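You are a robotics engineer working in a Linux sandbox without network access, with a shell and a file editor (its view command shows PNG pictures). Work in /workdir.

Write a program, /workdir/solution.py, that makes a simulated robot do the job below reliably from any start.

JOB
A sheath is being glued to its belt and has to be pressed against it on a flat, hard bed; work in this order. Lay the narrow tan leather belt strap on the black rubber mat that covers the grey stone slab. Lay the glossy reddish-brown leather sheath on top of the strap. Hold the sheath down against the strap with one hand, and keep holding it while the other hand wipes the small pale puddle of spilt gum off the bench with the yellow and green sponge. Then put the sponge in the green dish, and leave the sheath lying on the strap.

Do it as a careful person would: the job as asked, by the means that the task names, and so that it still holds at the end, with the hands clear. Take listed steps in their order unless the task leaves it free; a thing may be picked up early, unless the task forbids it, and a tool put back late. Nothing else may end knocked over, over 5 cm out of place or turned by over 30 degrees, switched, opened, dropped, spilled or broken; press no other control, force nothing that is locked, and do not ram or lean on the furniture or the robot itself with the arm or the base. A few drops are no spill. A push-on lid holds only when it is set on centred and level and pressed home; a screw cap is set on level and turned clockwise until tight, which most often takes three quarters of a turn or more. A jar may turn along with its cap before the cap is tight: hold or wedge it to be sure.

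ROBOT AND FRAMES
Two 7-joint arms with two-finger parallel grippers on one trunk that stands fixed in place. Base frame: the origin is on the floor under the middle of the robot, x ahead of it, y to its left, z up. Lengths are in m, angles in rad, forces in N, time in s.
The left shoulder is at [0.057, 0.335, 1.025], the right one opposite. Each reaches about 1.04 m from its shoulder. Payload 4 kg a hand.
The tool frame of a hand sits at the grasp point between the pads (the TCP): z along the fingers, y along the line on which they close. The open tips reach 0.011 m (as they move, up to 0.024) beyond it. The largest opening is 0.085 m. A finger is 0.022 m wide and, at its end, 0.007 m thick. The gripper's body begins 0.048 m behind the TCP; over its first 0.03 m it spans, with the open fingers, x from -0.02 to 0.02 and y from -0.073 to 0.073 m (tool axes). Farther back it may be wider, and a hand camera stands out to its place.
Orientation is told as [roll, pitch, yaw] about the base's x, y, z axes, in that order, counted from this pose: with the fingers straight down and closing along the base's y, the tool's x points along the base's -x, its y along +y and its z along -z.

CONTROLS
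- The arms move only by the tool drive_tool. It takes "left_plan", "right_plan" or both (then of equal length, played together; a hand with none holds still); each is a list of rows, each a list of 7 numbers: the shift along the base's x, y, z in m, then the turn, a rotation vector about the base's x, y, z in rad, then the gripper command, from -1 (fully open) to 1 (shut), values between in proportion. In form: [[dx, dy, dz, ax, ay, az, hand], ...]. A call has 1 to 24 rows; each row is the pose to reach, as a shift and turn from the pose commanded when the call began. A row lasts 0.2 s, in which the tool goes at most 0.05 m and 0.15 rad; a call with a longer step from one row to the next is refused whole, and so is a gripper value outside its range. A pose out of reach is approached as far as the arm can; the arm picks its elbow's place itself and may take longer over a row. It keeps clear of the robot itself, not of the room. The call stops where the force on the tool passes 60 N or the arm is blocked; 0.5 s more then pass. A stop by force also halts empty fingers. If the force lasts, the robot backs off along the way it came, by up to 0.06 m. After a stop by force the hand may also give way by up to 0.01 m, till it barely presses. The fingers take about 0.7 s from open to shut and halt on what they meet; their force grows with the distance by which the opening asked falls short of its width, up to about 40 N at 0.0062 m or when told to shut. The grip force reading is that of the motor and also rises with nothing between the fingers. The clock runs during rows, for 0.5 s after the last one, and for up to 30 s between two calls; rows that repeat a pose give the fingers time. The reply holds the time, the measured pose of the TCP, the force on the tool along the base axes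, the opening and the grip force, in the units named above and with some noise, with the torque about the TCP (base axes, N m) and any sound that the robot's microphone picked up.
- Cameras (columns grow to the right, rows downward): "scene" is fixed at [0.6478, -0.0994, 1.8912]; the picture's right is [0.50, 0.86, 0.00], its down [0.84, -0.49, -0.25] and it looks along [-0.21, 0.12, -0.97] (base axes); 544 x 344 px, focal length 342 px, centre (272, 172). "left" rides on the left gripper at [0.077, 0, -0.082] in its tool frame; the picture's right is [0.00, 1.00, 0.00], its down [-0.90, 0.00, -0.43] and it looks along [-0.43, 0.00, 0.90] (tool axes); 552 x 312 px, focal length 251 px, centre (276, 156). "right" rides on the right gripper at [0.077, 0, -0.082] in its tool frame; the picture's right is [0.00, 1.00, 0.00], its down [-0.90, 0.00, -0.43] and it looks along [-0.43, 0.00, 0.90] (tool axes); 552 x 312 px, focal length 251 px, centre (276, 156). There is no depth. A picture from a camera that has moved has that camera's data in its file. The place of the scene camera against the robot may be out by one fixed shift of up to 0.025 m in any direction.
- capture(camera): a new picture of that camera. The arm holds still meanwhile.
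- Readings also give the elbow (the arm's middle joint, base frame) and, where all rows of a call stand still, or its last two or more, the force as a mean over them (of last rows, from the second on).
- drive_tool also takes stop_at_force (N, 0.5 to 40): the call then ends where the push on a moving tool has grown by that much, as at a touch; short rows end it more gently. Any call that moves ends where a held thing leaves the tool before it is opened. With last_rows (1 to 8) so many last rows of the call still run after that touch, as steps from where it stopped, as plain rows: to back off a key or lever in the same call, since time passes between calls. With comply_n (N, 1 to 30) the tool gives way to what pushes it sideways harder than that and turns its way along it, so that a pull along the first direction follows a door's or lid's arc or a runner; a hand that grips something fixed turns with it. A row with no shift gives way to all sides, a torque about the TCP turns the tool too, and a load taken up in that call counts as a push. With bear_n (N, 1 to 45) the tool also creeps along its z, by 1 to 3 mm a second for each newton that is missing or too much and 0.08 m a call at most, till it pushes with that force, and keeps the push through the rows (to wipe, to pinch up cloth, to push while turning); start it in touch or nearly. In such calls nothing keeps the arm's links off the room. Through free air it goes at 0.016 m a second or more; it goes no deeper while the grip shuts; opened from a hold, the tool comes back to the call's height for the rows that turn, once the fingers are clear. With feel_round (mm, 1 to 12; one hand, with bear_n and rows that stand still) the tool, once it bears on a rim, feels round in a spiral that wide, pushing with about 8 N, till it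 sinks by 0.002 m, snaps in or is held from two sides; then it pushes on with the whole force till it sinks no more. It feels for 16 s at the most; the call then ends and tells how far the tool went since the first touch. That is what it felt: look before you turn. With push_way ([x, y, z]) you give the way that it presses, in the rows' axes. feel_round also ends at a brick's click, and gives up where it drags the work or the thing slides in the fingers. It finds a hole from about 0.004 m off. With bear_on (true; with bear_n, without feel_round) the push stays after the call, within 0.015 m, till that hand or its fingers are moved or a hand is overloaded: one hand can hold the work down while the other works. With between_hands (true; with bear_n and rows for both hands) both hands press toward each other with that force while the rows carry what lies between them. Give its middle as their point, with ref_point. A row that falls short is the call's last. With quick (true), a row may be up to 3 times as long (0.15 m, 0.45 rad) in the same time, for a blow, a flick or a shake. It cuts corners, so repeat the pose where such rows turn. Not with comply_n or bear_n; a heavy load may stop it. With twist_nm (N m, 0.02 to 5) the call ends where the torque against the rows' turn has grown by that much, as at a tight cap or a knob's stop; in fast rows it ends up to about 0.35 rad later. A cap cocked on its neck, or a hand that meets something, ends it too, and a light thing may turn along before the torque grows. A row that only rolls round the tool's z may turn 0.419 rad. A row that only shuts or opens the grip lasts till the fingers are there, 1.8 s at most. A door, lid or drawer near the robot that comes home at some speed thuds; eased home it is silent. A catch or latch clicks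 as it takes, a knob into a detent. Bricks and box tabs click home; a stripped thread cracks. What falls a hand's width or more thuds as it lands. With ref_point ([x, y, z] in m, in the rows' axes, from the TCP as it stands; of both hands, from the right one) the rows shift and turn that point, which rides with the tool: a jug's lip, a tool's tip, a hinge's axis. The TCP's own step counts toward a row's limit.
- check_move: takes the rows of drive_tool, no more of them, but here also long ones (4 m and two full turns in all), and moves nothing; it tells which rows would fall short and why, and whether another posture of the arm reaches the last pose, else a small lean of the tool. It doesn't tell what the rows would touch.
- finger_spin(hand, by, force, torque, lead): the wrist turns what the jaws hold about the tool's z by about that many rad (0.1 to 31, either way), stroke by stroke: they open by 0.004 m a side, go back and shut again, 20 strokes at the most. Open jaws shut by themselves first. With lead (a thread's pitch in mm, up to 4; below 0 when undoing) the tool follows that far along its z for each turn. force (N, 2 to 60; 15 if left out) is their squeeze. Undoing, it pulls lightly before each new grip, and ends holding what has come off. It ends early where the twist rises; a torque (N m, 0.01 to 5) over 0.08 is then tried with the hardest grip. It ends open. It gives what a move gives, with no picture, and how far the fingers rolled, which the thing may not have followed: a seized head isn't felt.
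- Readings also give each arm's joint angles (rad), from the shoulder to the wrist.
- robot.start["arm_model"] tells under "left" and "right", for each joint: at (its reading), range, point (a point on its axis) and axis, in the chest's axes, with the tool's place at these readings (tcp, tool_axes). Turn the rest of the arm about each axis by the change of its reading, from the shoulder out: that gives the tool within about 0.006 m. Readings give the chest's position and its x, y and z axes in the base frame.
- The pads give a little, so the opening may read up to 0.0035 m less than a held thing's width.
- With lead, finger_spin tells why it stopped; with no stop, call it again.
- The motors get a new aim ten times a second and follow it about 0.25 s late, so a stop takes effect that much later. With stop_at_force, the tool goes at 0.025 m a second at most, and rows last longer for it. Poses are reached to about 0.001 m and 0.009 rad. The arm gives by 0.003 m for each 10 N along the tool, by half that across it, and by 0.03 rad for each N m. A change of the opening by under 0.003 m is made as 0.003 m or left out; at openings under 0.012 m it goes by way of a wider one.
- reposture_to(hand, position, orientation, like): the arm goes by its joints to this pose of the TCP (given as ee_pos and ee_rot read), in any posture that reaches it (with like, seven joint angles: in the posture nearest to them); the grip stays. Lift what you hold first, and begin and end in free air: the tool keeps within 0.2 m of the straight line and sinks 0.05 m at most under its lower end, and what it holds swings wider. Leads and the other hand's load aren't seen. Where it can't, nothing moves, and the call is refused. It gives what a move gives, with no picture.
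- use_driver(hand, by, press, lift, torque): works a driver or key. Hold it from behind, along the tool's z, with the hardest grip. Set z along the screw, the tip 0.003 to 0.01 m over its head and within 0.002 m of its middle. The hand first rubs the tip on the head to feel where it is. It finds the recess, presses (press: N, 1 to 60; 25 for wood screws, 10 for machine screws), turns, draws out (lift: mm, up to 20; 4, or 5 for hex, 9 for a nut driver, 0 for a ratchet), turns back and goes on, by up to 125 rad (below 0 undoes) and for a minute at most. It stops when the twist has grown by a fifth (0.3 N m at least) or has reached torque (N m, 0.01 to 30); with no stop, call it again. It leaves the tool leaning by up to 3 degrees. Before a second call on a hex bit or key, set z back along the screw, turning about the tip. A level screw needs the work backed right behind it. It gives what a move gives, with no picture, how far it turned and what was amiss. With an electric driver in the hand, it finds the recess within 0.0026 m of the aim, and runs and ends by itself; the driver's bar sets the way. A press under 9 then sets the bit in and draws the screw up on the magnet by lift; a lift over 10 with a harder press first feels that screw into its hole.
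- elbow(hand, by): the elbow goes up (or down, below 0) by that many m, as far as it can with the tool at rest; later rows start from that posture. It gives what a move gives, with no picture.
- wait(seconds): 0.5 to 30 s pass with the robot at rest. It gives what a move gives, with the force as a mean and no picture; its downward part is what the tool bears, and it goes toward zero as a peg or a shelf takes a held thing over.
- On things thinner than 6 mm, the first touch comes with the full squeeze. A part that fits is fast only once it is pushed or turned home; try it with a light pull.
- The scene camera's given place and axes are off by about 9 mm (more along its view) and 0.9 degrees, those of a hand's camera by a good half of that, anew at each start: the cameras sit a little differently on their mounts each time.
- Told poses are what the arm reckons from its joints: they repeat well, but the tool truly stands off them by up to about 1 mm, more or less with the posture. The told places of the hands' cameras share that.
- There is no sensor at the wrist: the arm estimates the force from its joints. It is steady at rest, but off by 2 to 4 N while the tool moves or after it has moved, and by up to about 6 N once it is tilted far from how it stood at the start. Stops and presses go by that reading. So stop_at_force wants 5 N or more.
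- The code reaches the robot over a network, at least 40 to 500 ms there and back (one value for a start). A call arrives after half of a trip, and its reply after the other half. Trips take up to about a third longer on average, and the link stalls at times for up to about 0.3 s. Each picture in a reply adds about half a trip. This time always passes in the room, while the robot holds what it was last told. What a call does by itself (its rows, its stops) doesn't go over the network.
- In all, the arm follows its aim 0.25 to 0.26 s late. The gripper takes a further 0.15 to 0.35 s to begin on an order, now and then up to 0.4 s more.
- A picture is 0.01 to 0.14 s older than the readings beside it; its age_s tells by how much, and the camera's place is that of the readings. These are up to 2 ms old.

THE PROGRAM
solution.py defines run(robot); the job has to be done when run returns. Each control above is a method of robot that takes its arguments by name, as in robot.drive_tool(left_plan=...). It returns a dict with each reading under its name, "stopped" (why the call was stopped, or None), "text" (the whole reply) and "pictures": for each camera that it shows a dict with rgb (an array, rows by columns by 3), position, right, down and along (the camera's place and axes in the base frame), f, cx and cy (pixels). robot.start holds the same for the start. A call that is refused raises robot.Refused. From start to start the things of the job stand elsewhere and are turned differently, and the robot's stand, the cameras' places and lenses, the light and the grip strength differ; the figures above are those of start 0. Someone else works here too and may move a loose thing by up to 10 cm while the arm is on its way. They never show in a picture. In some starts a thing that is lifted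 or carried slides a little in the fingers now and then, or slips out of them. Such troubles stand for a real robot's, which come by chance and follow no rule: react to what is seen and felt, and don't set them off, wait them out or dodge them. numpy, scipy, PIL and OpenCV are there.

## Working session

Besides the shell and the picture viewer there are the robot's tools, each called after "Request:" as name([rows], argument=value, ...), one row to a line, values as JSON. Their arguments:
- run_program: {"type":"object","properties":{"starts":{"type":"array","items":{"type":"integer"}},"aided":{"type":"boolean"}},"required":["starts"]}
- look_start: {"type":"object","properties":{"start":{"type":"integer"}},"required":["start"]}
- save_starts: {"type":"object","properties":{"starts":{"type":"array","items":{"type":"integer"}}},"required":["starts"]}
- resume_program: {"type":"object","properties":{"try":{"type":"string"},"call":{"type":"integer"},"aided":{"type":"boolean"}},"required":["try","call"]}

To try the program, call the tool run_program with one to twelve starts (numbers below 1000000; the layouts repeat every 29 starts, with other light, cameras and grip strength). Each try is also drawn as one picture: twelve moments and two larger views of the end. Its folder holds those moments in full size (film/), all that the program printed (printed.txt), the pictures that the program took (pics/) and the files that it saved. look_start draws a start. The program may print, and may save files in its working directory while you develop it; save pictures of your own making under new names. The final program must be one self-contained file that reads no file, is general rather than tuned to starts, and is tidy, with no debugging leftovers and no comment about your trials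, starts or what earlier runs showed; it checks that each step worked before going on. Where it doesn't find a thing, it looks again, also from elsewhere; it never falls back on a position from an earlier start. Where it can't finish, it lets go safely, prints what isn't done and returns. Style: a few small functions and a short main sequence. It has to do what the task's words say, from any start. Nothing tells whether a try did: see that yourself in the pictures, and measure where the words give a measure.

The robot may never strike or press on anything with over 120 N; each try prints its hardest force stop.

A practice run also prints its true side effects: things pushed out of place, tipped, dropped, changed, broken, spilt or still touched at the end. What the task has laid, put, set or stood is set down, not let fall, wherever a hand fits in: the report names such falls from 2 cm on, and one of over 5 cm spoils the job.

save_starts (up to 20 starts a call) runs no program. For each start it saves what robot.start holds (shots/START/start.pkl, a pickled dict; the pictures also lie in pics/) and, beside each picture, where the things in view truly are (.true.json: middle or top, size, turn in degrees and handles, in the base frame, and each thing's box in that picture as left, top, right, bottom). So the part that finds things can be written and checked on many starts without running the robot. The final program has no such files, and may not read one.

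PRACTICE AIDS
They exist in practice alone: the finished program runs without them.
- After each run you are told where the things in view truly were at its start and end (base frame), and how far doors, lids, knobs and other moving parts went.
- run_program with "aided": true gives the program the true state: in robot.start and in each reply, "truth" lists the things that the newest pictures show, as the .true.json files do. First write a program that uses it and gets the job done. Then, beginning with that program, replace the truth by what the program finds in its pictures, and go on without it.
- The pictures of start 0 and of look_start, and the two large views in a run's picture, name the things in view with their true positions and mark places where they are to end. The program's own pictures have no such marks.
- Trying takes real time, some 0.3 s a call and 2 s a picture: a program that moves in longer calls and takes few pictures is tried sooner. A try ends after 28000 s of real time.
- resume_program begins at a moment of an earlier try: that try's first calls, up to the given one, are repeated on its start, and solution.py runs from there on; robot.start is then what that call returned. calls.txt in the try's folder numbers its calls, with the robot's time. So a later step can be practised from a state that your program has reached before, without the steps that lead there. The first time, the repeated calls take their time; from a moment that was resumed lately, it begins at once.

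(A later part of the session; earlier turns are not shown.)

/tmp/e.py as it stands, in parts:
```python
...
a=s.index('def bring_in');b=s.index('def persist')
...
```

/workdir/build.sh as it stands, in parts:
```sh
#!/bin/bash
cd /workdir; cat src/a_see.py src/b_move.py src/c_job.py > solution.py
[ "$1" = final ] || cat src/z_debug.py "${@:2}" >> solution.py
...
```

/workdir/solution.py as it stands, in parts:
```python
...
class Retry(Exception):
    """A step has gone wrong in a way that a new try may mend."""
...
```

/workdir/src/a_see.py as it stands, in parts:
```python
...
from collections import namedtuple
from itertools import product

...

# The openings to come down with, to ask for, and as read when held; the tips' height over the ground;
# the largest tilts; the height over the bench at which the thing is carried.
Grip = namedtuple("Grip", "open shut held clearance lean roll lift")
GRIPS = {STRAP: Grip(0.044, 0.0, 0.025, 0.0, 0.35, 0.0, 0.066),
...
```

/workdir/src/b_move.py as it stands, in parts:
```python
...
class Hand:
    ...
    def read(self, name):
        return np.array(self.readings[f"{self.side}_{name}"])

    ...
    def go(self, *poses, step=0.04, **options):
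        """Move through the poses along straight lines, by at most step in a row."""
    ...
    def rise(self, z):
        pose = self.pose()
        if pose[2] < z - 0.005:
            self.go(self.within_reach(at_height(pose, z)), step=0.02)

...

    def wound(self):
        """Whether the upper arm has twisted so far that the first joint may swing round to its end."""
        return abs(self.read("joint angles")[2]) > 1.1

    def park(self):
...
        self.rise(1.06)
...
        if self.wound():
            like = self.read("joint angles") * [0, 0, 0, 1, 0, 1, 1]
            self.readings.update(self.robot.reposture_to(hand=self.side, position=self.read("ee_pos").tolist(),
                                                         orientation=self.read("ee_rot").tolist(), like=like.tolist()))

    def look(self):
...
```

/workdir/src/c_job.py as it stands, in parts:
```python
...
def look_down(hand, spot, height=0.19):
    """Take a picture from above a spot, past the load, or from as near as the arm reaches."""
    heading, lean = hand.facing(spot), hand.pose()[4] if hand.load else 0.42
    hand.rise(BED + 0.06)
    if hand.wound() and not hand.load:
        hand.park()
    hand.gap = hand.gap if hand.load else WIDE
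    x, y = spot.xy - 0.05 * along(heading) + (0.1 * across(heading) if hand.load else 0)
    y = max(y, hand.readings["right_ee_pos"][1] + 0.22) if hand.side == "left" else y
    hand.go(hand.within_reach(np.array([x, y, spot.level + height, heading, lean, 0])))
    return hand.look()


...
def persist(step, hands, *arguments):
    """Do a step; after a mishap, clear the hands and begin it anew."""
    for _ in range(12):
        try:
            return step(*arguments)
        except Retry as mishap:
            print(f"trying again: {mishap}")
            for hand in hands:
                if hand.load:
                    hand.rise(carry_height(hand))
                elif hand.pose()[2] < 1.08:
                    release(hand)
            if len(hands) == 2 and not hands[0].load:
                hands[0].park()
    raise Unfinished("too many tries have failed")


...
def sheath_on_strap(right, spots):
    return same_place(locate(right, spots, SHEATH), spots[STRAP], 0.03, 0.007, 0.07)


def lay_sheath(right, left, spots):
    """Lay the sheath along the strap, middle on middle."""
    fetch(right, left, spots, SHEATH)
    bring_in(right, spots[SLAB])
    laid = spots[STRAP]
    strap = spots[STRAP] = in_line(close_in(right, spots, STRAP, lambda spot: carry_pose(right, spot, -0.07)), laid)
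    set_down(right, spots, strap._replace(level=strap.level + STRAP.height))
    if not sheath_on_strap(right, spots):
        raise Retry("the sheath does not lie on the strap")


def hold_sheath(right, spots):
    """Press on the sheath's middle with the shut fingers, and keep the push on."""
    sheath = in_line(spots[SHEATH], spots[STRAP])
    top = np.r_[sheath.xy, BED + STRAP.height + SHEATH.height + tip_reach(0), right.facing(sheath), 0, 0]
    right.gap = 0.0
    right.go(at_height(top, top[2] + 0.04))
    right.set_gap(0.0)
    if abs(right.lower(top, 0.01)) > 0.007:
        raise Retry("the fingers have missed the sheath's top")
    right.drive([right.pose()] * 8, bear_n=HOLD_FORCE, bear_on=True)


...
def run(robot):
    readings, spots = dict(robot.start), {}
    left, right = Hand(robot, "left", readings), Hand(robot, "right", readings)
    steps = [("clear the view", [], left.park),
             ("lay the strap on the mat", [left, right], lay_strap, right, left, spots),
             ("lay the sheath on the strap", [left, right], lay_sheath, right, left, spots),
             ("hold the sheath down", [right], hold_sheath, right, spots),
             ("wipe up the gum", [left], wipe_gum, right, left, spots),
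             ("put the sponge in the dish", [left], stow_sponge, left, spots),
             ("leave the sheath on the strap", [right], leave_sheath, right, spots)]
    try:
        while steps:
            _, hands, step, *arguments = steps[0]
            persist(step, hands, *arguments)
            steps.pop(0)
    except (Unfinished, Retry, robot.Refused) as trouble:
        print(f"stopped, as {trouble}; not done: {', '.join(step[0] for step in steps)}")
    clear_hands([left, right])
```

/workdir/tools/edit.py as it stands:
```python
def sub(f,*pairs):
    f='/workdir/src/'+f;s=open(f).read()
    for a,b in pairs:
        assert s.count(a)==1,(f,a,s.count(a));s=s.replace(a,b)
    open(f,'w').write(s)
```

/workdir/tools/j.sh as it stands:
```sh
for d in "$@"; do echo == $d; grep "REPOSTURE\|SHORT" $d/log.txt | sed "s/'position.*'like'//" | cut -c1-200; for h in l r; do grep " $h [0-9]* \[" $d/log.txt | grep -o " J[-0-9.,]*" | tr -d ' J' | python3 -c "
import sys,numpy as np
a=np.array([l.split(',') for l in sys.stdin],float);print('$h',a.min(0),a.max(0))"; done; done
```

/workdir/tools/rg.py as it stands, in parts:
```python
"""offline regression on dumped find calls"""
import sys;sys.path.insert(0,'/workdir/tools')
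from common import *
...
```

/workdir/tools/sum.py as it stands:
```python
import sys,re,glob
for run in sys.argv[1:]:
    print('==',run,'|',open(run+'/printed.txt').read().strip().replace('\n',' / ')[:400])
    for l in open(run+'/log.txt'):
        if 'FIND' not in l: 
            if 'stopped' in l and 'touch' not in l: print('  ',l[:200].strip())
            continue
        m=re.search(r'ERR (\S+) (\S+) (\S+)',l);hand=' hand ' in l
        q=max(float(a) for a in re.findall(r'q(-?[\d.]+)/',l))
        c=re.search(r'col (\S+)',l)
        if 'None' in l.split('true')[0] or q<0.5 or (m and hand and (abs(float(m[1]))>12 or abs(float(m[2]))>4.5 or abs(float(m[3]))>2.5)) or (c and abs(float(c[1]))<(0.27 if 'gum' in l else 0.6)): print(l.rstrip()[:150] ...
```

```bash
cd /workdir; bash tools/j.sh runs/029_*; python3 tools/sum.py runs/029_* | cut -c1-170; grep -h GUMLEFT runs/029_*/log.txt | sort | uniq -c
```

```text
== runs/029_start13
3 t14 REPOSTURE {'hand': 'left', : [0.0, -0.0, 0.0, 1.274, 0.0, 1.859, 0.154]} [-0.188, 0.25, 0.253, 1.258, 0.026, 1.819, 0.449] [0.3896, 0.481, 1.1501] None
l [-0.4 -0.3 -0.4 -1. ] [2.1 1.  2.2 0.5]
r [-0.5  0.2 -0.9 -1.2] [ 1.1  1.  -0.   1.3]
== runs/029_start16
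3 t10 REPOSTURE {'hand': 'left', : [0.0, 0.0, 0.0, 1.274, -0.0, 1.895, 0.881]} [-0.122, 0.262, 0.349, 1.253, 0.002, 1.833, 0.466] [0.3893, 0.48, 1.1493] None
l [-0.7 -0.1 -0.8 -1.1] [0.8 1.  1.4 1.2]
r [ 0.1  0.2 -0.1 -0.8] [1.1 1.  0.6 1.5]
== runs/029_start17
3 t11 REPOSTURE {'hand': 'left', : [0.0, 0.0, 0.0, 1.278, -0.0, 1.93, 0.972]} [-0.119, 0.258, 0.353, 1.258, 0.003, 1.826, 0.463] [0.3894, 0.4803, 1.1494] None
l [-0.6  0.1 -0.2 -1.4] [0.7 1.  1.5 1.2]
r [-0.4  0.2 -0.8 -1. ] [0.9 1.  0.1 1.4]
== runs/029_start19
l [-1.3  0.1 -1.2 -1.7] [ 0.7  1.  -0.5  0.5]
r [-0.1  0.2 -0.2 -1.1] [1.2 1.  0.5 1.6]
== runs/029_start20
3 t13 REPOSTURE {'hand': 'left', : [0.0, -0.0, 0.0, 1.274, 0.0, 1.852, 0.176]} [-0.204, 0.246, 0.225, 1.26, 0.031, 1.815, 0.438] [0.3897, 0.4801, 1.1502] None
l [-0.2 -0.3 -0.6 -1. ] [2.1 1.1 2.2 1.1]
r [ 0.1  0.2  0.  -0.8] [1.1 1.  0.7 1.7]
== runs/029_start207
6 t23 REPOSTURE {'hand': 'right', : [0.0, -0.0, 0.0, 1.333, 0.0, 1.82, -0.351]} [0.215, 0.206, 0.031, 1.311, -0.051, 1.82, -0.199] [0.391, -0.2508, 1.1501] None
l [-0.4 -0.2 -0.8 -1.3] [0.7 1.1 0.2 0.7]
r [-0.6 -0.3 -0.8 -1.1] [2.7 0.9 2.3 1.4]
== runs/029_start21
3 t14 REPOSTURE {'hand': 'left', : [0.0, -0.0, 0.0, 1.271, 0.0, 1.864, 0.147]} [-0.199, 0.251, 0.229, 1.253, 0.033, 1.826, 0.436] [0.3898, 0.4792, 1.1509] None
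l [-0.5 -0.3 -0.9 -1.1] [2.1 1.1 2.2 0.5]
r [-0.3  0.2 -0.2 -1. ] [1.2 1.  0.6 1.7]
== runs/029_start24
3 t13 REPOSTURE {'hand': 'left', : [0.0, -0.0, 0.0, 1.269, 0.0, 1.857, 0.18]} [-0.206, 0.251, 0.234, 1.257, 0.024, 1.82, 0.44] [0.39, 0.4806, 1.1502] None
l [-0.7 -0.3 -0.4 -1. ] [2.1 1.  2.2 0.5]
r [-0.   0.2  0.1 -0.9] [1.2 1.  0.8 1.8]
== runs/029_start13 | 
   FIND slab hand [ 0.638 -0.232] 0 0.910 q0.90/0.82 ERR 13.0 -2.1 0.5 true [0.625, -0.23, 0.927] tilt 0
== runs/029_start16 | 
   FIND sheath hand [0.602 0.252] -80 0.910 q0.80/0.77 q0.00/-0.00 ERR 4.1 -5.2 -0.5 true [0.606, 0.257, 0.919] tilt 0
   FIND sheath hand [0.609 0.243] -78 0.910 q0.84/0.75 q-11.08/0.81 ERR 14.3 0.3 1.5 true [0.606, 0.257, 0.919] tilt 0
   FIND sponge hand [ 0.648 -0.005] -73 0.910 q0.71/1.00 col 0.57 ERR 3.1 1.4 -0.0 true [0.646, -0.002, 0.926] tilt None
   FIND dish hand [0.499 0.476] 0 0.910 q0.98/0.56 ERR 4.0 -5.0 0.0 true [0.495, 0.481, 0.922] tilt 0
== runs/029_start17 | trying again: the strap has slipped from the fingers / trying again: the strap has slipped from the fingers
   FIND slab hand [ 0.688 -0.236] 0 0.910 q0.94/0.81 ERR 13.0 -6.0 0.0 true [0.675, -0.23, 0.927] tilt 0
   19 t46 r 22 [0.6074, -0.222, 1.0012] rot [0.0, 0.2, -1.58] J-0.1,0.6,-0.4,1.4  F [-1.2, 2.1, -1.1] gap 0.0 15.8  stopped in row 22 (right hand): the held thing left th
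   FIND strap hand [ 0.613 -0.154] 88 0.951 q-0.00/0.00 q0.39/0.54 ERR 32.2 -0.1 -0.5 true [0.612, -0.186, 0.953] tilt 0
   34 t76 r 2 [0.6116, -0.1815, 0.9994] rot [0.0, 0.0, -1.59] J-0.0,0.7,-0.6,1.0  F [-0.9, 0.7, 0.9] gap 0.0 19.7  stopped in row 2 (right hand): the held thing left the 
== runs/029_start19 | trying again: stopped in row 2 (right hand): the held thing left the tool; the commanded pose is now the measured one
   16 t31 r 2 [0.5642, 0.1101, 0.9342] rot [0.0, 0.05, 3.14] J0.8,1.0,0.3,-0.6  F [1.2, -1.1, -1.1] gap 0.0 31.6  stopped in row 2 (right hand): the held thing left the t
   FIND sponge hand [0.636 0.012] 56 0.910 q0.68/1.00 col 0.57 ERR 5.4 -0.8 0.1 true [0.632, 0.008, 0.926] tilt None
   FIND dish hand [0.563 0.412] 0 0.910 q0.98/0.56 ERR 4.0 -6.0 0.0 true [0.559, 0.418, 0.922] tilt 0
== runs/029_start20 | trying again: the sheath has slipped from the fingers / trying again: the sheath has slipped from the fingers
   38 t72 r 22 [0.6024, 0.0991, 1.0028] rot [0.0, 0.38, -2.32] J0.7,0.7,0.2,0.3  F [-0.1, 0.2, -1.1] gap 0.0 17.4  stopped in row 7 (right hand): the held thing left the 
   53 t94 r 4 [0.5931, 0.1037, 0.9982] rot [-0.0, 0.1, -2.47] J0.7,1.0,0.3,0.1  F [0.8, 0.9, -1.9] gap 0.0228 2.1  stopped in row 4 (right hand): the held thing left the 
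== runs/029_start207 | 
== runs/029_start21 | trying again: the strap has slipped from the fingers / trying again: the strap has slipped from the fingers
   18 t40 r 4 [0.5846, 0.1337, 0.9926] rot [0.01, 0.15, -2.82] J0.8,1.0,0.2,-0.4  F [0.4, 1.2, -1.8] gap 0.0 20.9  stopped in row 4 (right hand): the held thing left the 
   33 t67 r 13 [0.5782, -0.3184, 1.0018] rot [-0.0, 0.15, -2.13] J-0.1,0.5,0.0,1.1  F [1.3, 0.2, -1.9] gap 0.0 18.4  stopped in row 5 (right hand): the held thing left th
   FIND strap hand None q0.10/0.19 q0.00/-0.00  true [0.564, -0.323, 0.953] tilt 0
== runs/029_start24 | trying again: the strap has slipped from the fingers / trying again: the strap has slipped from the fingers / trying again: the strap has slipped fr
   FIND slab hand [ 0.686 -0.236] -0 0.910 q0.99/0.76 ERR 11.0 -5.9 -0.5 true [0.675, -0.23, 0.927] tilt 0
   18 t36 r 4 [0.6089, 0.105, 0.9946] rot [-0.0, 0.18, -3.14] J0.8,1.0,0.5,-0.6  F [-1.2, -1.6, -0.7] gap 0.0 26.7  stopped in row 4 (right hand): the held thing left the
   32 t55 r 22 [0.607, 0.0487, 1.002] rot [0.0, 0.18, -2.02] J0.6,0.8,0.1,0.6  F [-1.8, -1.6, -0.2] gap 0.0 19.1  stopped in row 9 (right hand): the held thing left the t
   49 t82 r 13 [0.6341, -0.2721, 1.0006] rot [-0.0, -0.0, -2.3] J0.2,0.7,0.3,0.9  F [-1.4, -0.1, 2.0] gap 0.0 26.4  stopped in row 7 (right hand): the held thing left the
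   FIND strap hand None q0.42/0.02 q0.00/-0.00  true [0.62, -0.279, 0.953] tilt 0
   FIND sheath hand [0.613 0.234] -4 0.910 q0.75/0.34 q-13.31/0.68 ERR -0.7 -6.3 -0.5 true [0.614, 0.24, 0.919] tilt 0
   FIND sheath hand [0.603 0.262] -6 0.910 q0.84/0.87 q-0.02/0.00 ERR -2.1 -6.5 0.0 true [0.606, 0.268, 0.919] tilt 0
   FIND sheath hand [0.603 0.262] -6 0.910 q0.82/0.89 q-9.08/0.99 ERR -2.1 -6.5 0.5 true [0.606, 0.268, 0.919] tilt 0
   FIND sheath hand [ 0.663 -0.261] -1 0.951 q0.26/0.86 q0.97/0.91 ERR -2.0 -5.0 -1.0 true [0.665, -0.256, 0.964] tilt 0
      1    GUMLEFT None min -0.16
      5    GUMLEFT None min -0.17
      2    GUMLEFT None min -0.18
```

```bash
cd /workdir && cat > /tmp/e2.py <<'EOF'
import sys;sys.path.insert(0,'/workdir/tools')
from edit import sub
sub('b_move.py',('''    def wound(self):
        """Whether the upper arm has twisted so far that the first joint may swing round to its end."""
        return abs(self.read("joint angles")[2]) > 1.1

    def park(self):
        """Draw the hand back from the bench, and there unwind the arm if need be."""
        self.rise(1.06)
        self.go(np.array([0.39, 0.48 if self.side == "left" else -0.25, 1.15, 0, -0.2, 0]))
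        if self.wound():
            like = self.read("joint angles") * [0, 0, 0, 1, 0, 1, 1]
            self.readings.update(self.robot.reposture_to(hand=self.side, position=self.read("ee_pos").tolist(),
                                                         orientation=self.read("ee_rot").tolist(), like=like.tolist()))
''','''    def twist(self):
        """How far the upper arm is twisted. With much twist, the first joint may swing round to its end."""
        return abs(self.read("joint angles")[2])

    def park(self):
        """Draw the hand back from the bench, and there untwist the arm."""
        self.rise(1.06)
        self.go(np.array([0.39, 0.48 if self.side == "left" else -0.25, 1.15, 0, -0.2, 0]))
        if self.twist() > 0.8:
            place = {"position": self.read("ee_pos").tolist(), "orientation": self.read("ee_rot").tolist()}
            like = self.read("joint angles") * [0, 0, 0, 1, 0, 1, 1]
            with suppress(self.robot.Refused):
                self.readings.update(self.robot.reposture_to(hand=self.side, like=like.tolist(), **place))
'''))
sub('a_see.py',('from itertools import product','from contextlib import suppress\nfrom itertools import product'))
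sub('c_job.py',('if hand.wound() and not hand.load:','if hand.twist() > 1.2 and not hand.load:'))
EOF
python3 /tmp/e2.py; ./build.sh dev
```

```text
826 solution.py
```

Request:
run_program(starts=[215,216,217,218,219,220,221,222,223,224,225,226])

```text
start 215: the program ran to its end; ended at 184 s after 120 calls; force stops 0; side effects: none; picture: runs/030_start215/film.png
truly, at the start (base frame, m): leather strap middle [0.559, 0.01, 0.912], turned -180.0 degrees; pounding mat middle [0.622, -0.335, 0.948], turned -179.0 degrees; russet sheath middle [0.56, 0.08, 0.919], turned 180.0 degrees; sponge middle [0.677, -0.063, 0.926]; green dish middle [0.459, 0.326, 0.922], turned 86.0 degrees; pack of chalk middle [0.665, -0.239, 0.963], turned 175.0 degrees; granite slab middle [0.625, -0.33, 0.927], turned -180.0 degrees; pack of tracing film middle [0.685, -0.232, 0.955], turned -178.0 degrees
truly, at the end (base frame, m): pounding mat middle [0.622, -0.335, 0.948], turned -179.0 degrees; russet sheath middle [0.616, -0.35, 0.964], turned -179.0 degrees; sponge middle [0.458, 0.323, 0.936]; green dish middle [0.459, 0.326, 0.922], turned 86.0 degrees; yellow note middle [0.246, 0.63, 0.92], its own corners [[0.295, 0.66, 0.91], [0.195, 0.657, 0.91], [0.196, 0.599, 0.91], [0.296, 0.602, 0.91]], 87% lying open; leg cord middle [0.346, 0.704, 0.912]; pack of chalk middle [0.665, -0.239, 0.963], turned 175.0 degrees; granite slab middle [0.625, -0.33, 0.927], turned -180.0 degrees; pack of tracing film middle [0.685, -0.232, 0.955], turned -178.0 degrees; yellow note middle [0.675, 0.551, 0.911], its own corners [[0.698, 0.606, 0.91], [0.617, 0.563, 0.911], [0.652, 0.496, 0.91], [0.734, 0.539, 0.91]], 100% lying open; long sheath middle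 [0.169, 0.685, 0.921], turned -169.0 degrees; glue bottle middle [0.71, 0.334, 0.929], turned -171.0 degrees; press ram middle [0.59, -0.635, 1.123], slid to 0.0 (shut 0.0, open 0.023); nylon sheath middle [0.412, 0.847, 0.921], turned -88.0 degrees
truly, parts that move: press ram slides from 0 (shut) to 23 (open) mm: 0 at the start, 0 to 0 on the way, 0 at the end
trying again: the strap has been moved
trying again: the fingers have missed the strap

start 216: the program ran to its end; ended at 189 s after 112 calls; force stops 0; side effects: none; picture: runs/030_start216/film.png
truly, at the start (base frame, m): leather strap middle [0.559, 0.11, 0.912], turned 180.0 degrees; pounding mat middle [0.622, -0.235, 0.948], turned -179.0 degrees; russet sheath middle [0.487, 0.212, 0.919], turned -2.0 degrees; sponge middle [0.689, 0.048, 0.926]; green dish middle [0.509, 0.359, 0.922], turned 8.0 degrees; pack of chalk middle [0.665, -0.139, 0.963], turned 175.0 degrees; pack of tracing film middle [0.685, -0.132, 0.955], turned -178.0 degrees; granite slab middle [0.625, -0.23, 0.927], turned 180.0 degrees; glue bottle middle [0.711, 0.434, 0.929], turned -171.0 degrees
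truly, at the end (base frame, m): leather strap middle [0.61, -0.249, 0.953], turned -179.0 degrees; pounding mat middle [0.623, -0.235, 0.948], turned -179.0 degrees; russet sheath middle [0.608, -0.248, 0.964], turned 1.0 degrees; sponge middle [0.509, 0.356, 0.936]; green dish middle [0.509, 0.359, 0.922], turned 8.0 degrees; granite slab middle [0.625, -0.23, 0.927], turned 180.0 degrees; pack of chalk middle [0.666, -0.139, 0.963], turned 175.0 degrees; yellow note middle [0.246, 0.73, 0.92], its own corners [[0.295, 0.76, 0.91], [0.195, 0.757, 0.91], [0.197, 0.699, 0.91], [0.297, 0.702, 0.91]], 87% lying open; pack of tracing film middle [0.686, -0.132, 0.955], turned -178.0 degrees; glue bottle middle [0.711, 0.434, 0.929], turned -171.0 degrees; yellow note middle [0.676, 0.651, 0.911], its own corners [[0.698, 0.706, 0.91], [0.617, 0.663, 0.911], [0.653, 0.596, 0.91], [0.734, 0.639, 0.91]], 100% lying open
truly, parts that move: press ram slides from 0 (shut) to 23 (open) mm: 0 at the start, 0 to 0 on the way, 0 at the end
trying again: the strap has slipped from the fingers

start 217: the program ran to its end; ended at 273 s after 134 calls; force stops 0; side effects: none; picture: runs/030_start217/film.png
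truly, at the start (base frame, m): leather strap middle [0.609, 0.06, 0.912], turned 180.0 degrees; pounding mat middle [0.672, -0.285, 0.948], turned -179.0 degrees; russet sheath middle [0.61, 0.13, 0.919], turned 180.0 degrees; sponge middle [0.739, -0.014, 0.926]; green dish middle [0.558, 0.392, 0.922], turned 82.0 degrees; pack of chalk middle [0.715, -0.189, 0.963], turned 175.0 degrees; granite slab middle [0.675, -0.28, 0.927], turned 180.0 degrees; pack of tracing film middle [0.735, -0.182, 0.955], turned -178.0 degrees
truly, at the end (base frame, m): pounding mat middle [0.672, -0.285, 0.948], turned -179.0 degrees; russet sheath middle [0.668, -0.298, 0.964], turned -179.0 degrees; sponge middle [0.558, 0.39, 0.936]; green dish middle [0.558, 0.392, 0.922], turned 82.0 degrees; yellow note middle [0.296, 0.68, 0.92], its own corners [[0.345, 0.71, 0.91], [0.245, 0.707, 0.91], [0.247, 0.649, 0.91], [0.347, 0.652, 0.91]], 87% lying open; granite slab middle [0.675, -0.28, 0.927], turned 180.0 degrees; leg cord middle [0.397, 0.754, 0.912]; pack of chalk middle [0.715, -0.189, 0.963], turned 175.0 degrees; long sheath middle [0.22, 0.735, 0.921], turned -169.0 degrees; pack of tracing film middle [0.735, -0.182, 0.955], turned -178.0 degrees; press ram middle [0.64, -0.585, 1.123], slid to 0.0 (shut 0.0, open 0.023); yellow note middle [0.726, 0.601, 0.911], its own corners [[0.748, 0.656, 0.91], [0.667, 0.613, 0.911], [0.703, 0.546, 0.91], [0.784, 0.589, 0.91]], 100% lying open
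truly, parts that move: press ram slides from 0 (shut) to 23 (open) mm: 0 at the start, 0 to 0 on the way, 0 at the end
trying again: the strap has slipped from the fingers
trying again: the strap has slipped from the fingers
trying again: the sheath has slipped from the fingers

start 218: the program ran to its end; ended at 288 s after 183 calls; force stops 0; side effects: none; picture: runs/030_start218/film.png
truly, at the start (base frame, m): leather strap middle [0.559, 0.06, 0.912], turned 180.0 degrees; pounding mat middle [0.622, -0.285, 0.948], turned -179.0 degrees; russet sheath middle [0.507, 0.199, 0.919], turned 151.0 degrees; sponge middle [0.704, 0.033, 0.926]; green dish middle [0.495, 0.384, 0.922], turned 47.0 degrees; pack of chalk middle [0.665, -0.189, 0.963], turned 175.0 degrees; pack of tracing film middle [0.685, -0.182, 0.955], turned -178.0 degrees; granite slab middle [0.625, -0.28, 0.927], turned 180.0 degrees
truly, at the end (base frame, m): pounding mat middle [0.622, -0.285, 0.948], turned -179.0 degrees; russet sheath middle [0.617, -0.298, 0.964], turned -179.0 degrees; sponge middle [0.495, 0.382, 0.936]; green dish middle [0.495, 0.384, 0.922], turned 47.0 degrees; granite slab middle [0.625, -0.28, 0.927], turned 180.0 degrees; yellow note middle [0.246, 0.68, 0.92], its own corners [[0.295, 0.71, 0.91], [0.195, 0.707, 0.91], [0.197, 0.649, 0.91], [0.297, 0.652, 0.91]], 87% lying open; pack of chalk middle [0.665, -0.189, 0.963], turned 175.0 degrees; pack of tracing film middle [0.685, -0.182, 0.955], turned -178.0 degrees; leg cord middle [0.347, 0.754, 0.912]; press ram middle [0.59, -0.585, 1.123], slid to 0.0 (shut 0.0, open 0.023); yellow note middle [0.676, 0.601, 0.911], its own corners [[0.698, 0.656, 0.91], [0.617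, 0.613, 0.911], [0.653, 0.546, 0.91], [0.734, 0.589, 0.91]], 100% lying open; glue bottle middle [0.711, 0.384, 0.929], turned -171.0 degrees; long sheath middle [0.17, 0.735, 0.921], turned -169.0 degrees
truly, parts that move: press ram slides from 0 (shut) to 23 (open) mm: 0 at the start, 0 to 0 on the way, 0 at the end
trying again: the strap has slipped from the fingers
trying again: the strap has slipped from the fingers
trying again: the sheath has slipped from the fingers
trying again: the sheath has slipped from the fingers
trying again: the sheath has slipped from the fingers

start 219: the program ran to its end; ended at 219 s after 125 calls; force stops 0; side effects: none; picture: runs/030_start219/film.png
truly, at the start (base frame, m): leather strap middle [0.559, 0.11, 0.912], turned 180.0 degrees; pounding mat middle [0.622, -0.235, 0.948], turned -179.0 degrees; russet sheath middle [0.606, 0.257, 0.919], turned -79.0 degrees; sponge middle [0.646, -0.002, 0.926]; green dish middle [0.495, 0.481, 0.922], turned 33.0 degrees; pack of chalk middle [0.665, -0.139, 0.963], turned 175.0 degrees; pack of tracing film middle [0.685, -0.132, 0.955], turned -178.0 degrees; granite slab middle [0.625, -0.23, 0.927], turned 180.0 degrees; bag of red beads middle [0.794, 0.018, 0.926]; orange cap middle [0.852, -0.21, 1.047], turned -165.0 degrees; spare oil bottle middle [0.852, -0.21, 0.983], turned -165.0 degrees
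truly, at the end (base frame, m): leather strap middle [0.623, -0.248, 0.953], turned -180.0 degrees; pounding mat middle [0.623, -0.235, 0.948], turned -179.0 degrees; russet sheath middle [0.621, -0.249, 0.964], turned 1.0 degrees; sponge middle [0.495, 0.477, 0.936]; green dish middle [0.495, 0.481, 0.922], turned 33.0 degrees; granite slab middle [0.625, -0.23, 0.927], turned 180.0 degrees; pack of chalk middle [0.666, -0.139, 0.963], turned 175.0 degrees; yellow note middle [0.246, 0.73, 0.92], its own corners [[0.295, 0.76, 0.91], [0.195, 0.757, 0.91], [0.197, 0.699, 0.91], [0.297, 0.702, 0.91]], 87% lying open; pack of tracing film middle [0.686, -0.132, 0.955], turned -178.0 degrees; glue bottle middle [0.711, 0.434, 0.929], turned -171.0 degrees; leg cord middle [0.347, 0.804, 0.912]; yellow note middle [0.676, 0.651, 0.911], its own corners [[0.698, 0.706, 0.91], [0.617, 0.663, 0.911], [0.653, 0.596, 0.91], [0.734, 0.639, 0.91]], 100% lying open; long sheath middle [0.17, 0.785, 0.921], turned -169.0 degrees
truly, parts that move: press ram slides from 0 (shut) to 23 (open) mm: 0 at the start, 0 to 0 on the way, 0 at the end
trying again: the strap has slipped from the fingers

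start 220: the program ran to its end; ended at 181 s after 117 calls; force stops 0; side effects: none; picture: runs/030_start220/film.png
truly, at the start (base frame, m): leather strap middle [0.609, 0.11, 0.912], turned 180.0 degrees; pounding mat middle [0.672, -0.235, 0.948], turned -179.0 degrees; russet sheath middle [0.56, 0.168, 0.919], turned -175.0 degrees; sponge middle [0.694, 0.013, 0.926]; green dish middle [0.534, 0.487, 0.922], turned 141.0 degrees; pack of chalk middle [0.715, -0.139, 0.963], turned 175.0 degrees; granite slab middle [0.675, -0.23, 0.927], turned 180.0 degrees; pack of tracing film middle [0.735, -0.132, 0.955], turned -178.0 degrees
truly, at the end (base frame, m): pounding mat middle [0.672, -0.235, 0.948], turned -179.0 degrees; russet sheath middle [0.67, -0.25, 0.964], turned -179.0 degrees; sponge middle [0.535, 0.483, 0.936]; green dish middle [0.534, 0.487, 0.922], turned 141.0 degrees; yellow note middle [0.296, 0.73, 0.92], its own corners [[0.345, 0.76, 0.91], [0.245, 0.757, 0.91], [0.247, 0.699, 0.91], [0.347, 0.702, 0.91]], 87% lying open; granite slab middle [0.675, -0.23, 0.927], turned 180.0 degrees; pack of chalk middle [0.715, -0.139, 0.963], turned 175.0 degrees; leg cord middle [0.397, 0.804, 0.912]; pack of tracing film middle [0.735, -0.132, 0.955], turned -178.0 degrees; long sheath middle [0.22, 0.785, 0.921], turned -169.0 degrees; glue bottle middle [0.761, 0.434, 0.929], turned -171.0 degrees; yellow note middle [0.726, 0.651, 0.911], its own corners [[0.748, 0.706, 0.91], [0.667, 0.663, 0.911], [0.703, 0.596, 0.91], [0.784, 0.639, 0.91]], 100% lying open
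truly, parts that move: lace box lid turns from 0 (shut) to 140 (open) degrees: -0 at the start, -0 to -0 on the way, -0 at the end
trying again: the strap has slipped from the fingers
trying again: the strap has slipped from the fingers

start 221: the program ran to its end; ended at 173 s after 107 calls; force stops 0; side effects: none; picture: runs/030_start221/film.png
truly, at the start (base frame, m): leather strap middle [0.559, 0.11, 0.912], turned 180.0 degrees; pounding mat middle [0.622, -0.235, 0.948], turned -179.0 degrees; russet sheath middle [0.56, 0.18, 0.919], turned 180.0 degrees; sponge middle [0.68, 0.008, 0.926]; green dish middle [0.559, 0.415, 0.922], turned 97.0 degrees; pack of chalk middle [0.665, -0.139, 0.963], turned 175.0 degrees; granite slab middle [0.625, -0.23, 0.927], turned 180.0 degrees; pack of tracing film middle [0.685, -0.132, 0.955], turned -178.0 degrees; bag of red beads middle [0.794, 0.018, 0.926]; glue bottle middle [0.711, 0.434, 0.929], turned -171.0 degrees; bag of blue beads middle [0.78, 0.259, 0.93]
truly, at the end (base frame, m): pounding mat middle [0.623, -0.235, 0.948], turned -179.0 degrees; russet sheath middle [0.619, -0.253, 0.964], turned 180.0 degrees; sponge middle [0.558, 0.412, 0.936]; green dish middle [0.559, 0.415, 0.922], turned 97.0 degrees; granite slab middle [0.625, -0.23, 0.927], turned 180.0 degrees; pack of chalk middle [0.666, -0.139, 0.963], turned 175.0 degrees; pack of tracing film middle [0.686, -0.132, 0.955], turned -178.0 degrees; glue bottle middle [0.711, 0.434, 0.929], turned -171.0 degrees; yellow note middle [0.676, 0.651, 0.911], its own corners [[0.698, 0.706, 0.91], [0.617, 0.663, 0.911], [0.653, 0.596, 0.91], [0.734, 0.639, 0.91]], 100% lying open
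truly, parts that move: press ram slides from 0 (shut) to 23 (open) mm: 0 at the start, 0 to 0 on the way, 0 at the end
trying again: the strap has slipped from the fingers

start 222: the program ran to its end; ended at 206 s after 109 calls; force stops 0; side effects: none; picture: runs/030_start222/film.png
truly, at the start (base frame, m): leather strap middle [0.559, 0.11, 0.912], turned 180.0 degrees; pounding mat middle [0.622, -0.235, 0.948], turned -179.0 degrees; russet sheath middle [0.582, 0.268, 0.919], turned -11.0 degrees; sponge middle [0.632, 0.008, 0.926]; green dish middle [0.559, 0.418, 0.922], turned 108.0 degrees; pack of chalk middle [0.665, -0.139, 0.963], turned 175.0 degrees; pack of tracing film middle [0.685, -0.132, 0.955], turned -178.0 degrees; granite slab middle [0.625, -0.23, 0.927], turned 180.0 degrees; glue bottle middle [0.711, 0.434, 0.929], turned -171.0 degrees
truly, at the end (base frame, m): pounding mat middle [0.623, -0.235, 0.948], turned -179.0 degrees; russet sheath middle [0.609, -0.255, 0.964], turned 1.0 degrees; sponge middle [0.558, 0.415, 0.936]; green dish middle [0.559, 0.418, 0.922], turned 108.0 degrees; granite slab middle [0.625, -0.23, 0.927], turned 180.0 degrees; pack of chalk middle [0.666, -0.139, 0.963], turned 175.0 degrees; pack of tracing film middle [0.686, -0.132, 0.955], turned -178.0 degrees; glue bottle middle [0.711, 0.434, 0.929], turned -171.0 degrees; yellow note middle [0.676, 0.651, 0.911], its own corners [[0.698, 0.706, 0.91], [0.617, 0.663, 0.911], [0.653, 0.596, 0.91], [0.734, 0.639, 0.91]], 100% lying open
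truly, parts that move: press ram slides from 0 (shut) to 23 (open) mm: 0 at the start, 0 to 0 on the way, 0 at the end

start 223: the program ran to its end; ended at 179 s after 94 calls; force stops 0; side effects: none; picture: runs/030_start223/film.png
truly, at the start (base frame, m): leather strap middle [0.609, 0.11, 0.912], turned 180.0 degrees; pounding mat middle [0.672, -0.235, 0.948], turned -179.0 degrees; russet sheath middle [0.61, 0.18, 0.919], turned 180.0 degrees; sponge middle [0.755, 0.025, 0.926]; green dish middle [0.537, 0.358, 0.922], turned 135.0 degrees; pack of chalk middle [0.715, -0.139, 0.963], turned 175.0 degrees; granite slab middle [0.675, -0.23, 0.927], turned 180.0 degrees; pack of tracing film middle [0.735, -0.132, 0.955], turned -178.0 degrees
truly, at the end (base frame, m): pounding mat middle [0.672, -0.235, 0.948], turned -179.0 degrees; russet sheath middle [0.665, -0.249, 0.964], turned -179.0 degrees; sponge middle [0.535, 0.361, 0.937]; green dish middle [0.537, 0.358, 0.922], turned 135.0 degrees; yellow note middle [0.296, 0.73, 0.92], its own corners [[0.345, 0.76, 0.91], [0.245, 0.757, 0.91], [0.247, 0.699, 0.91], [0.347, 0.702, 0.91]], 87% lying open; granite slab middle [0.675, -0.23, 0.927], turned 180.0 degrees; pack of chalk middle [0.715, -0.139, 0.963], turned 175.0 degrees; pack of tracing film middle [0.735, -0.132, 0.955], turned -178.0 degrees; long sheath middle [0.22, 0.785, 0.921], turned -169.0 degrees; glue bottle middle [0.761, 0.434, 0.929], turned -171.0 degrees; yellow note middle [0.726, 0.651, 0.911], its own corners [[0.748, 0.706, 0.91], [0.667, 0.663, 0.911], [0.703, 0.596, 0.91], [0.784, 0.639, 0.91]], 100% lying open
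truly, parts that move: press ram slides from 0 (shut) to 23 (open) mm: 0 at the start, 0 to 0 on the way, 0 at the end

start 224: the program ran to its end; ended at 153 s after 91 calls; force stops 0; side effects: none; picture: runs/030_start224/film.png
truly, at the start (base frame, m): leather strap middle [0.582, 0.132, 0.912], turned -162.0 degrees; pounding mat middle [0.622, -0.285, 0.948], turned -179.0 degrees; russet sheath middle [0.51, 0.222, 0.919], turned 1.0 degrees; sponge middle [0.685, 0.004, 0.926]; green dish middle [0.547, 0.375, 0.922], turned -29.0 degrees; pack of chalk middle [0.665, -0.189, 0.963], turned 175.0 degrees; pack of tracing film middle [0.685, -0.182, 0.955], turned -178.0 degrees; granite slab middle [0.625, -0.28, 0.927], turned 180.0 degrees; bag of red beads middle [0.794, -0.032, 0.926]; glue bottle middle [0.711, 0.384, 0.929], turned -171.0 degrees; bag of blue beads middle [0.78, 0.209, 0.93]; orange cap middle [0.852, -0.26, 1.047], turned -165.0 degrees
truly, at the end (base frame, m): pounding mat middle [0.623, -0.285, 0.948], turned -179.0 degrees; russet sheath middle [0.61, -0.303, 0.964], turned 0.0 degrees; sponge middle [0.548, 0.372, 0.936]; green dish middle [0.547, 0.375, 0.922], turned -29.0 degrees; granite slab middle [0.625, -0.28, 0.927], turned 180.0 degrees; yellow note middle [0.246, 0.68, 0.92], its own corners [[0.295, 0.71, 0.91], [0.195, 0.707, 0.91], [0.197, 0.649, 0.91], [0.297, 0.652, 0.91]], 87% lying open; pack of chalk middle [0.666, -0.189, 0.963], turned 175.0 degrees; pack of tracing film middle [0.686, -0.182, 0.955], turned -178.0 degrees; yellow note middle [0.676, 0.601, 0.911], its own corners [[0.698, 0.656, 0.91], [0.617, 0.613, 0.911], [0.653, 0.546, 0.91], [0.734, 0.589, 0.91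]], 100% lying open; glue bottle middle [0.711, 0.384, 0.929], turned -171.0 degrees; long sheath middle [0.17, 0.735, 0.921], turned -169.0 degrees
truly, parts that move: press ram slides from 0 (shut) to 23 (open) mm: 0 at the start, 0 to 0 on the way, 0 at the end; lace box lid turns from 0 (shut) to 140 (open) degrees: -0 at the start, -0 to -0 on the way, -0 at the end

start 225: the program ran to its end; ended at 181 s after 105 calls; force stops 0; side effects: none; picture: runs/030_start225/film.png
truly, at the start (base frame, m): leather strap middle [0.609, 0.06, 0.912], turned 180.0 degrees; pounding mat middle [0.672, -0.285, 0.948], turned -179.0 degrees; russet sheath middle [0.61, 0.13, 0.919], turned 180.0 degrees; sponge middle [0.687, -0.01, 0.926]; green dish middle [0.561, 0.266, 0.922], turned 111.0 degrees; pack of chalk middle [0.715, -0.189, 0.963], turned 175.0 degrees; granite slab middle [0.675, -0.28, 0.927], turned 180.0 degrees; pack of tracing film middle [0.735, -0.182, 0.955], turned -178.0 degrees; glue bottle middle [0.761, 0.384, 0.929], turned -171.0 degrees; bag of red beads middle [0.844, -0.032, 0.926]
truly, at the end (base frame, m): pounding mat middle [0.672, -0.285, 0.948], turned -179.0 degrees; russet sheath middle [0.666, -0.296, 0.964], turned -180.0 degrees; sponge middle [0.562, 0.265, 0.936]; green dish middle [0.561, 0.266, 0.922], turned 111.0 degrees; granite slab middle [0.675, -0.28, 0.927], turned 180.0 degrees; pack of chalk middle [0.716, -0.189, 0.963], turned 175.0 degrees; pack of tracing film middle [0.736, -0.182, 0.955], turned -178.0 degrees; yellow note middle [0.726, 0.601, 0.911], its own corners [[0.748, 0.656, 0.91], [0.667, 0.613, 0.911], [0.703, 0.546, 0.91], [0.784, 0.589, 0.91]], 100%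 lying open
truly, parts that move: press ram slides from 0 (shut) to 23 (open) mm: 0 at the start, 0 to 0 on the way, 0 at the end
trying again: the strap has slipped from the fingers

start 226: the program ran to its end; ended at 226 s after 123 calls; force stops 0; side effects: none; picture: runs/030_start226/film.png
truly, at the start (base frame, m): leather strap middle [0.609, 0.06, 0.912], turned 180.0 degrees; pounding mat middle [0.672, -0.285, 0.948], turned -179.0 degrees; russet sheath middle [0.61, 0.13, 0.919], turned 180.0 degrees; sponge middle [0.748, -0.027, 0.926]; green dish middle [0.578, 0.323, 0.922], turned -25.0 degrees; granite slab middle [0.675, -0.28, 0.927], turned 180.0 degrees; pack of chalk middle [0.715, -0.189, 0.963], turned 175.0 degrees; pack of tracing film middle [0.735, -0.182, 0.955], turned -178.0 degrees
truly, at the end (base frame, m): pounding mat middle [0.672, -0.285, 0.948], turned -179.0 degrees; russet sheath middle [0.662, -0.298, 0.964], turned 180.0 degrees; sponge middle [0.58, 0.324, 0.936]; green dish middle [0.578, 0.323, 0.922], turned -25.0 degrees; yellow note middle [0.296, 0.68, 0.92], its own corners [[0.345, 0.71, 0.91], [0.245, 0.707, 0.91], [0.247, 0.649, 0.91], [0.347, 0.652, 0.91]], 87% lying open; granite slab middle [0.675, -0.28, 0.927], turned 180.0 degrees; pack of chalk middle [0.715, -0.189, 0.963], turned 175.0 degrees; pack of tracing film middle [0.735, -0.182, 0.955], turned -178.0 degrees; yellow note middle [0.726, 0.601, 0.911], its own corners [[0.748, 0.656, 0.91], [0.667, 0.613, 0.911], [0.703, 0.546, 0.91], [0.784, 0.589, 0.91]], 100% lying open
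truly, parts that move: press ram slides from 0 (shut) to 23 (open) mm: 0 at the start, 0 to 0 on the way, 0 at the end
trying again: the strap has been moved
```

```bash
cd /workdir; grep -h GUMLEFT runs/030_*/log.txt | sort | uniq -c; grep -c "SHORT" runs/030_*/log.txt | grep -v ":0"; ls runs/030_start215/film | tail -4; python3 - <<'EOF'
import cv2,glob,numpy as np
ims=[]
for d in sorted(glob.glob('/workdir/runs/030_*')):
    f=sorted(glob.glob(d+'/film/*'))
    im=cv2.imread(d+'/film.png');im=im[600:1000,:640].copy()
    cv2.putText(im,d[-8:],(5,20),0,.7,(0,255,255),2);ims.append(im)
cv2.imwrite('/workdir/view/a.png',np.vstack([np.hstack(ims[i:i+3]) for i in range(0,12,3)]))
EOF
```

```text
      2    GUMLEFT None min -0.16
      4    GUMLEFT None min -0.17
      5    GUMLEFT None min -0.18
      1    GUMLEFT None min -0.19
08_123s.png
09_134s.png
10_162s.png
11_184s.png
```

View /workdir/view/a.png

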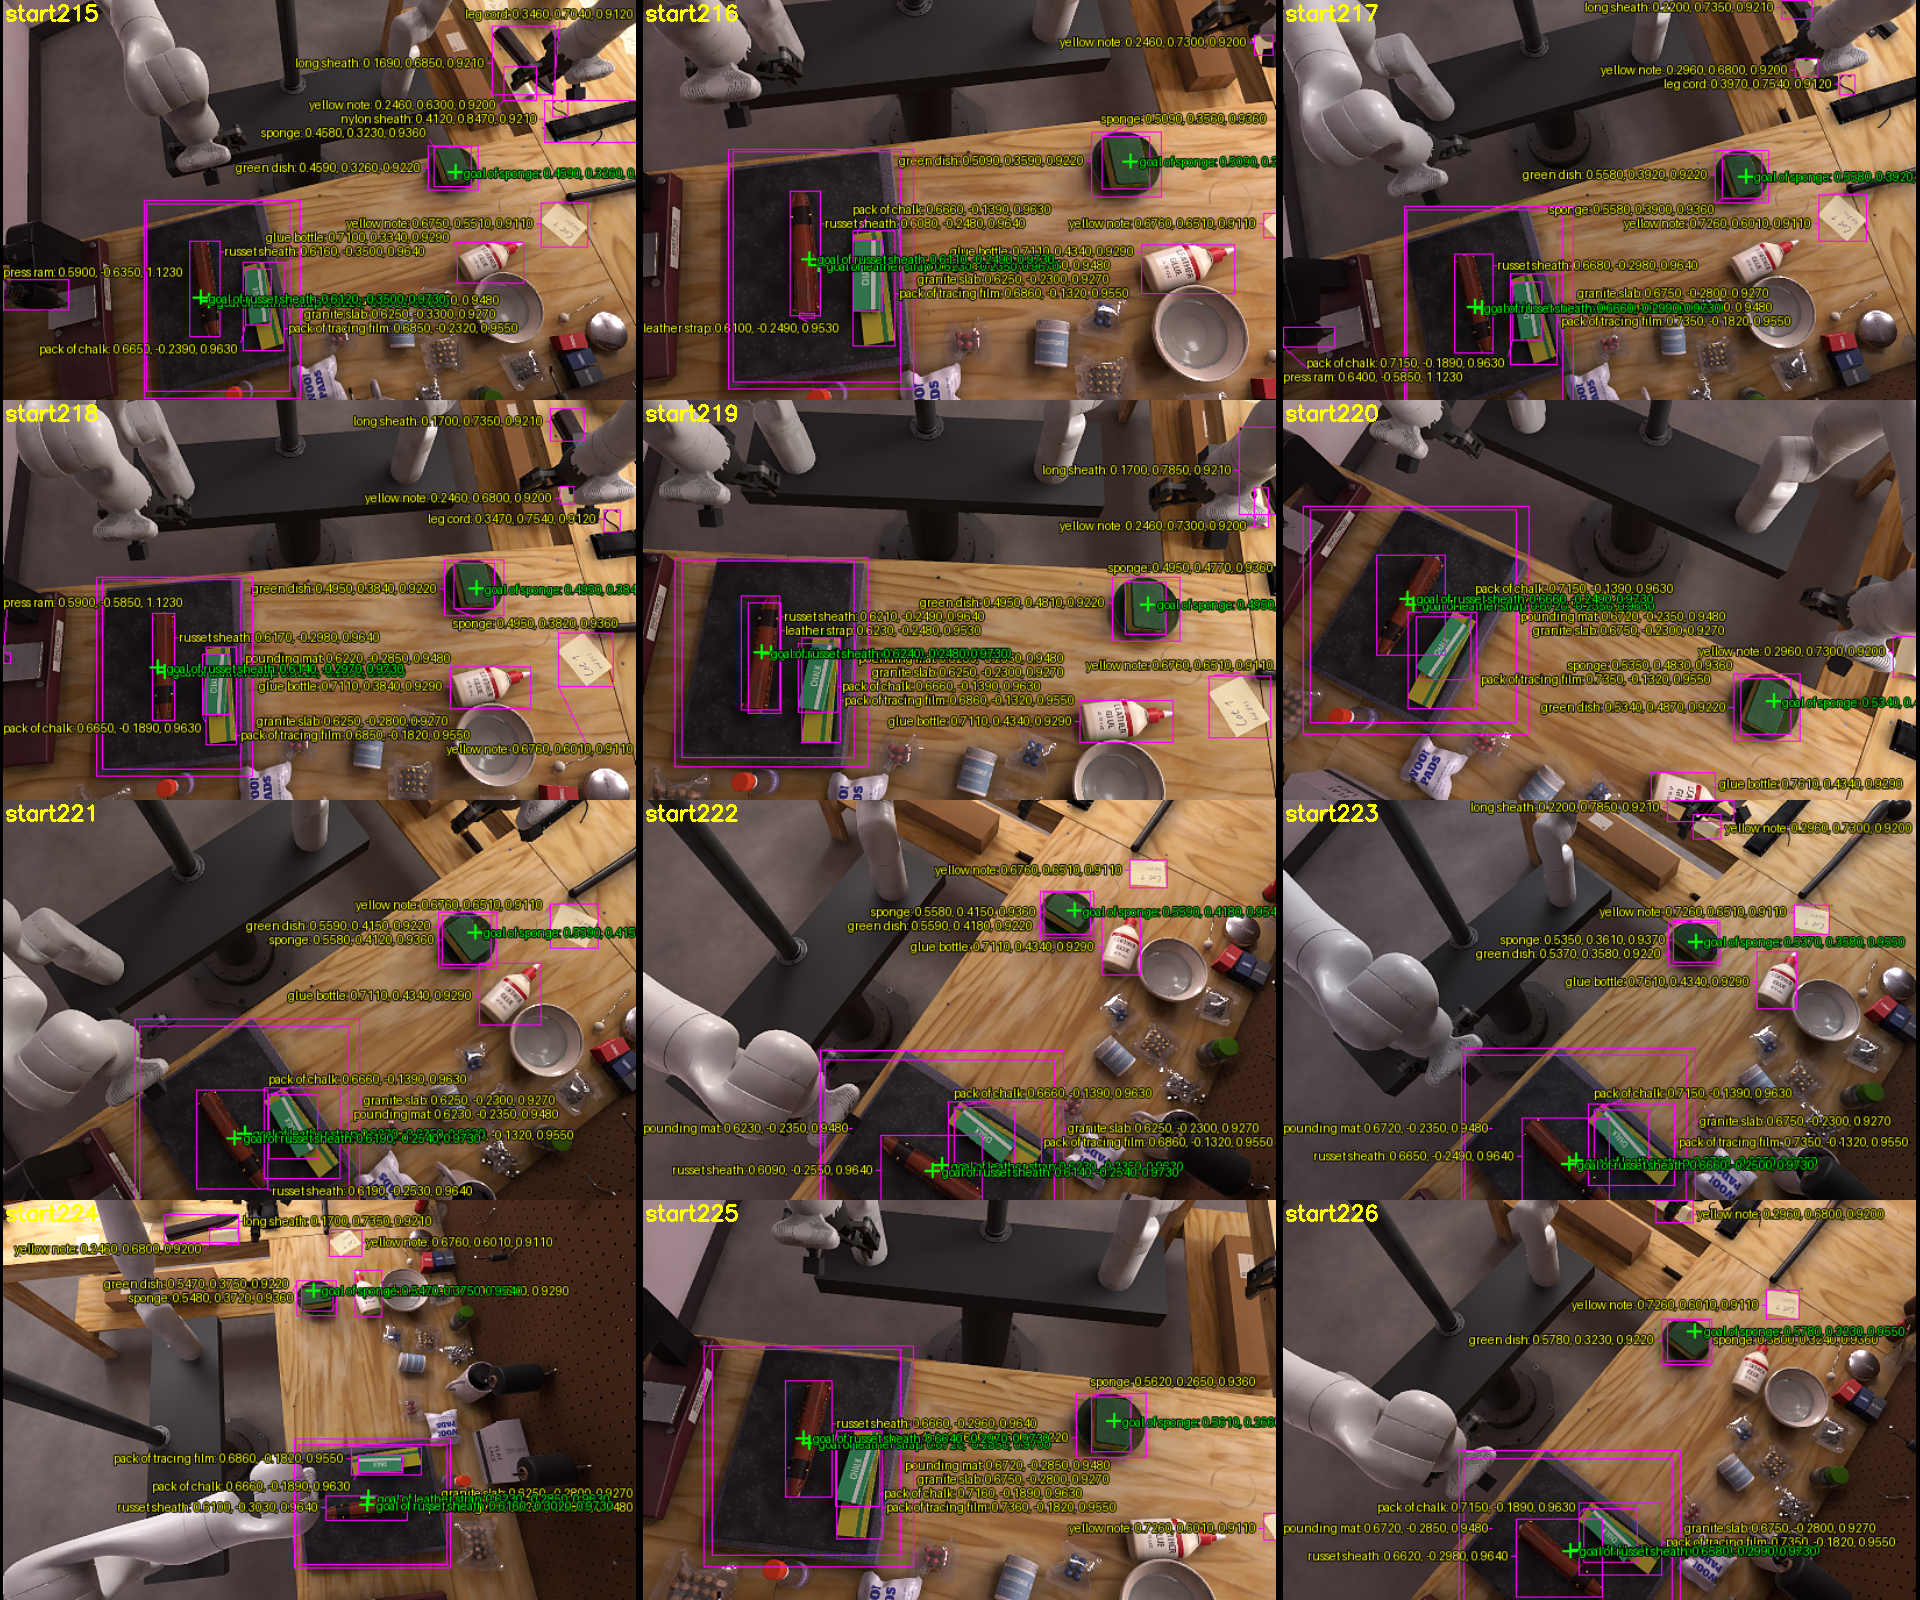

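```bash
cd /workdir && cat > /tmp/e2.py <<'EOF'
import sys;sys.path.insert(0,'/workdir/tools')
from edit import sub
sub('c_job.py',('for _ in range(12):','for _ in range(20):'),
('def hold_sheath(right, spots):','def hold_sheath(right, left, spots):'),
('''        raise Retry("the fingers have missed the sheath's top")
''','''        if not sheath_on_strap(right, spots):
            persist(lay_sheath, [left, right], right, left, spots)
        raise Retry("the fingers have missed the sheath's top")
'''),
('[right], hold_sheath, right, spots)','[right], hold_sheath, right, left, spots)'))
sub('a_see.py',('''# The openings to come down with, to ask for, and as read when held; the tips' height over the ground;
# the largest tilts; the height over the bench at which the thing is carried.
''','''# The openings to come down with, to ask for, and as read when held; the tips' height over the ground;
# the largest tilts; the height over the bench at which the thing is carried.
'''))
EOF
python3 /tmp/e2.py; ./build.sh final; python3 -m pyflakes solution.py 2>&1 | head; awk 'length>130' solution.py; grep -n "open(\|truth\|pickle" solution.py; cp solution.py /tmp/final_a.py
```

```text
778 solution.py
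python3.13: No module named pyflakes
        self.wood = ramp(abs(self.red - 0.02), 0.2, 0.15) * ramp(abs(self.yellow - 0.03), 0.3, 0.22) * ramp(self.light, -1.0, -0.8)
```

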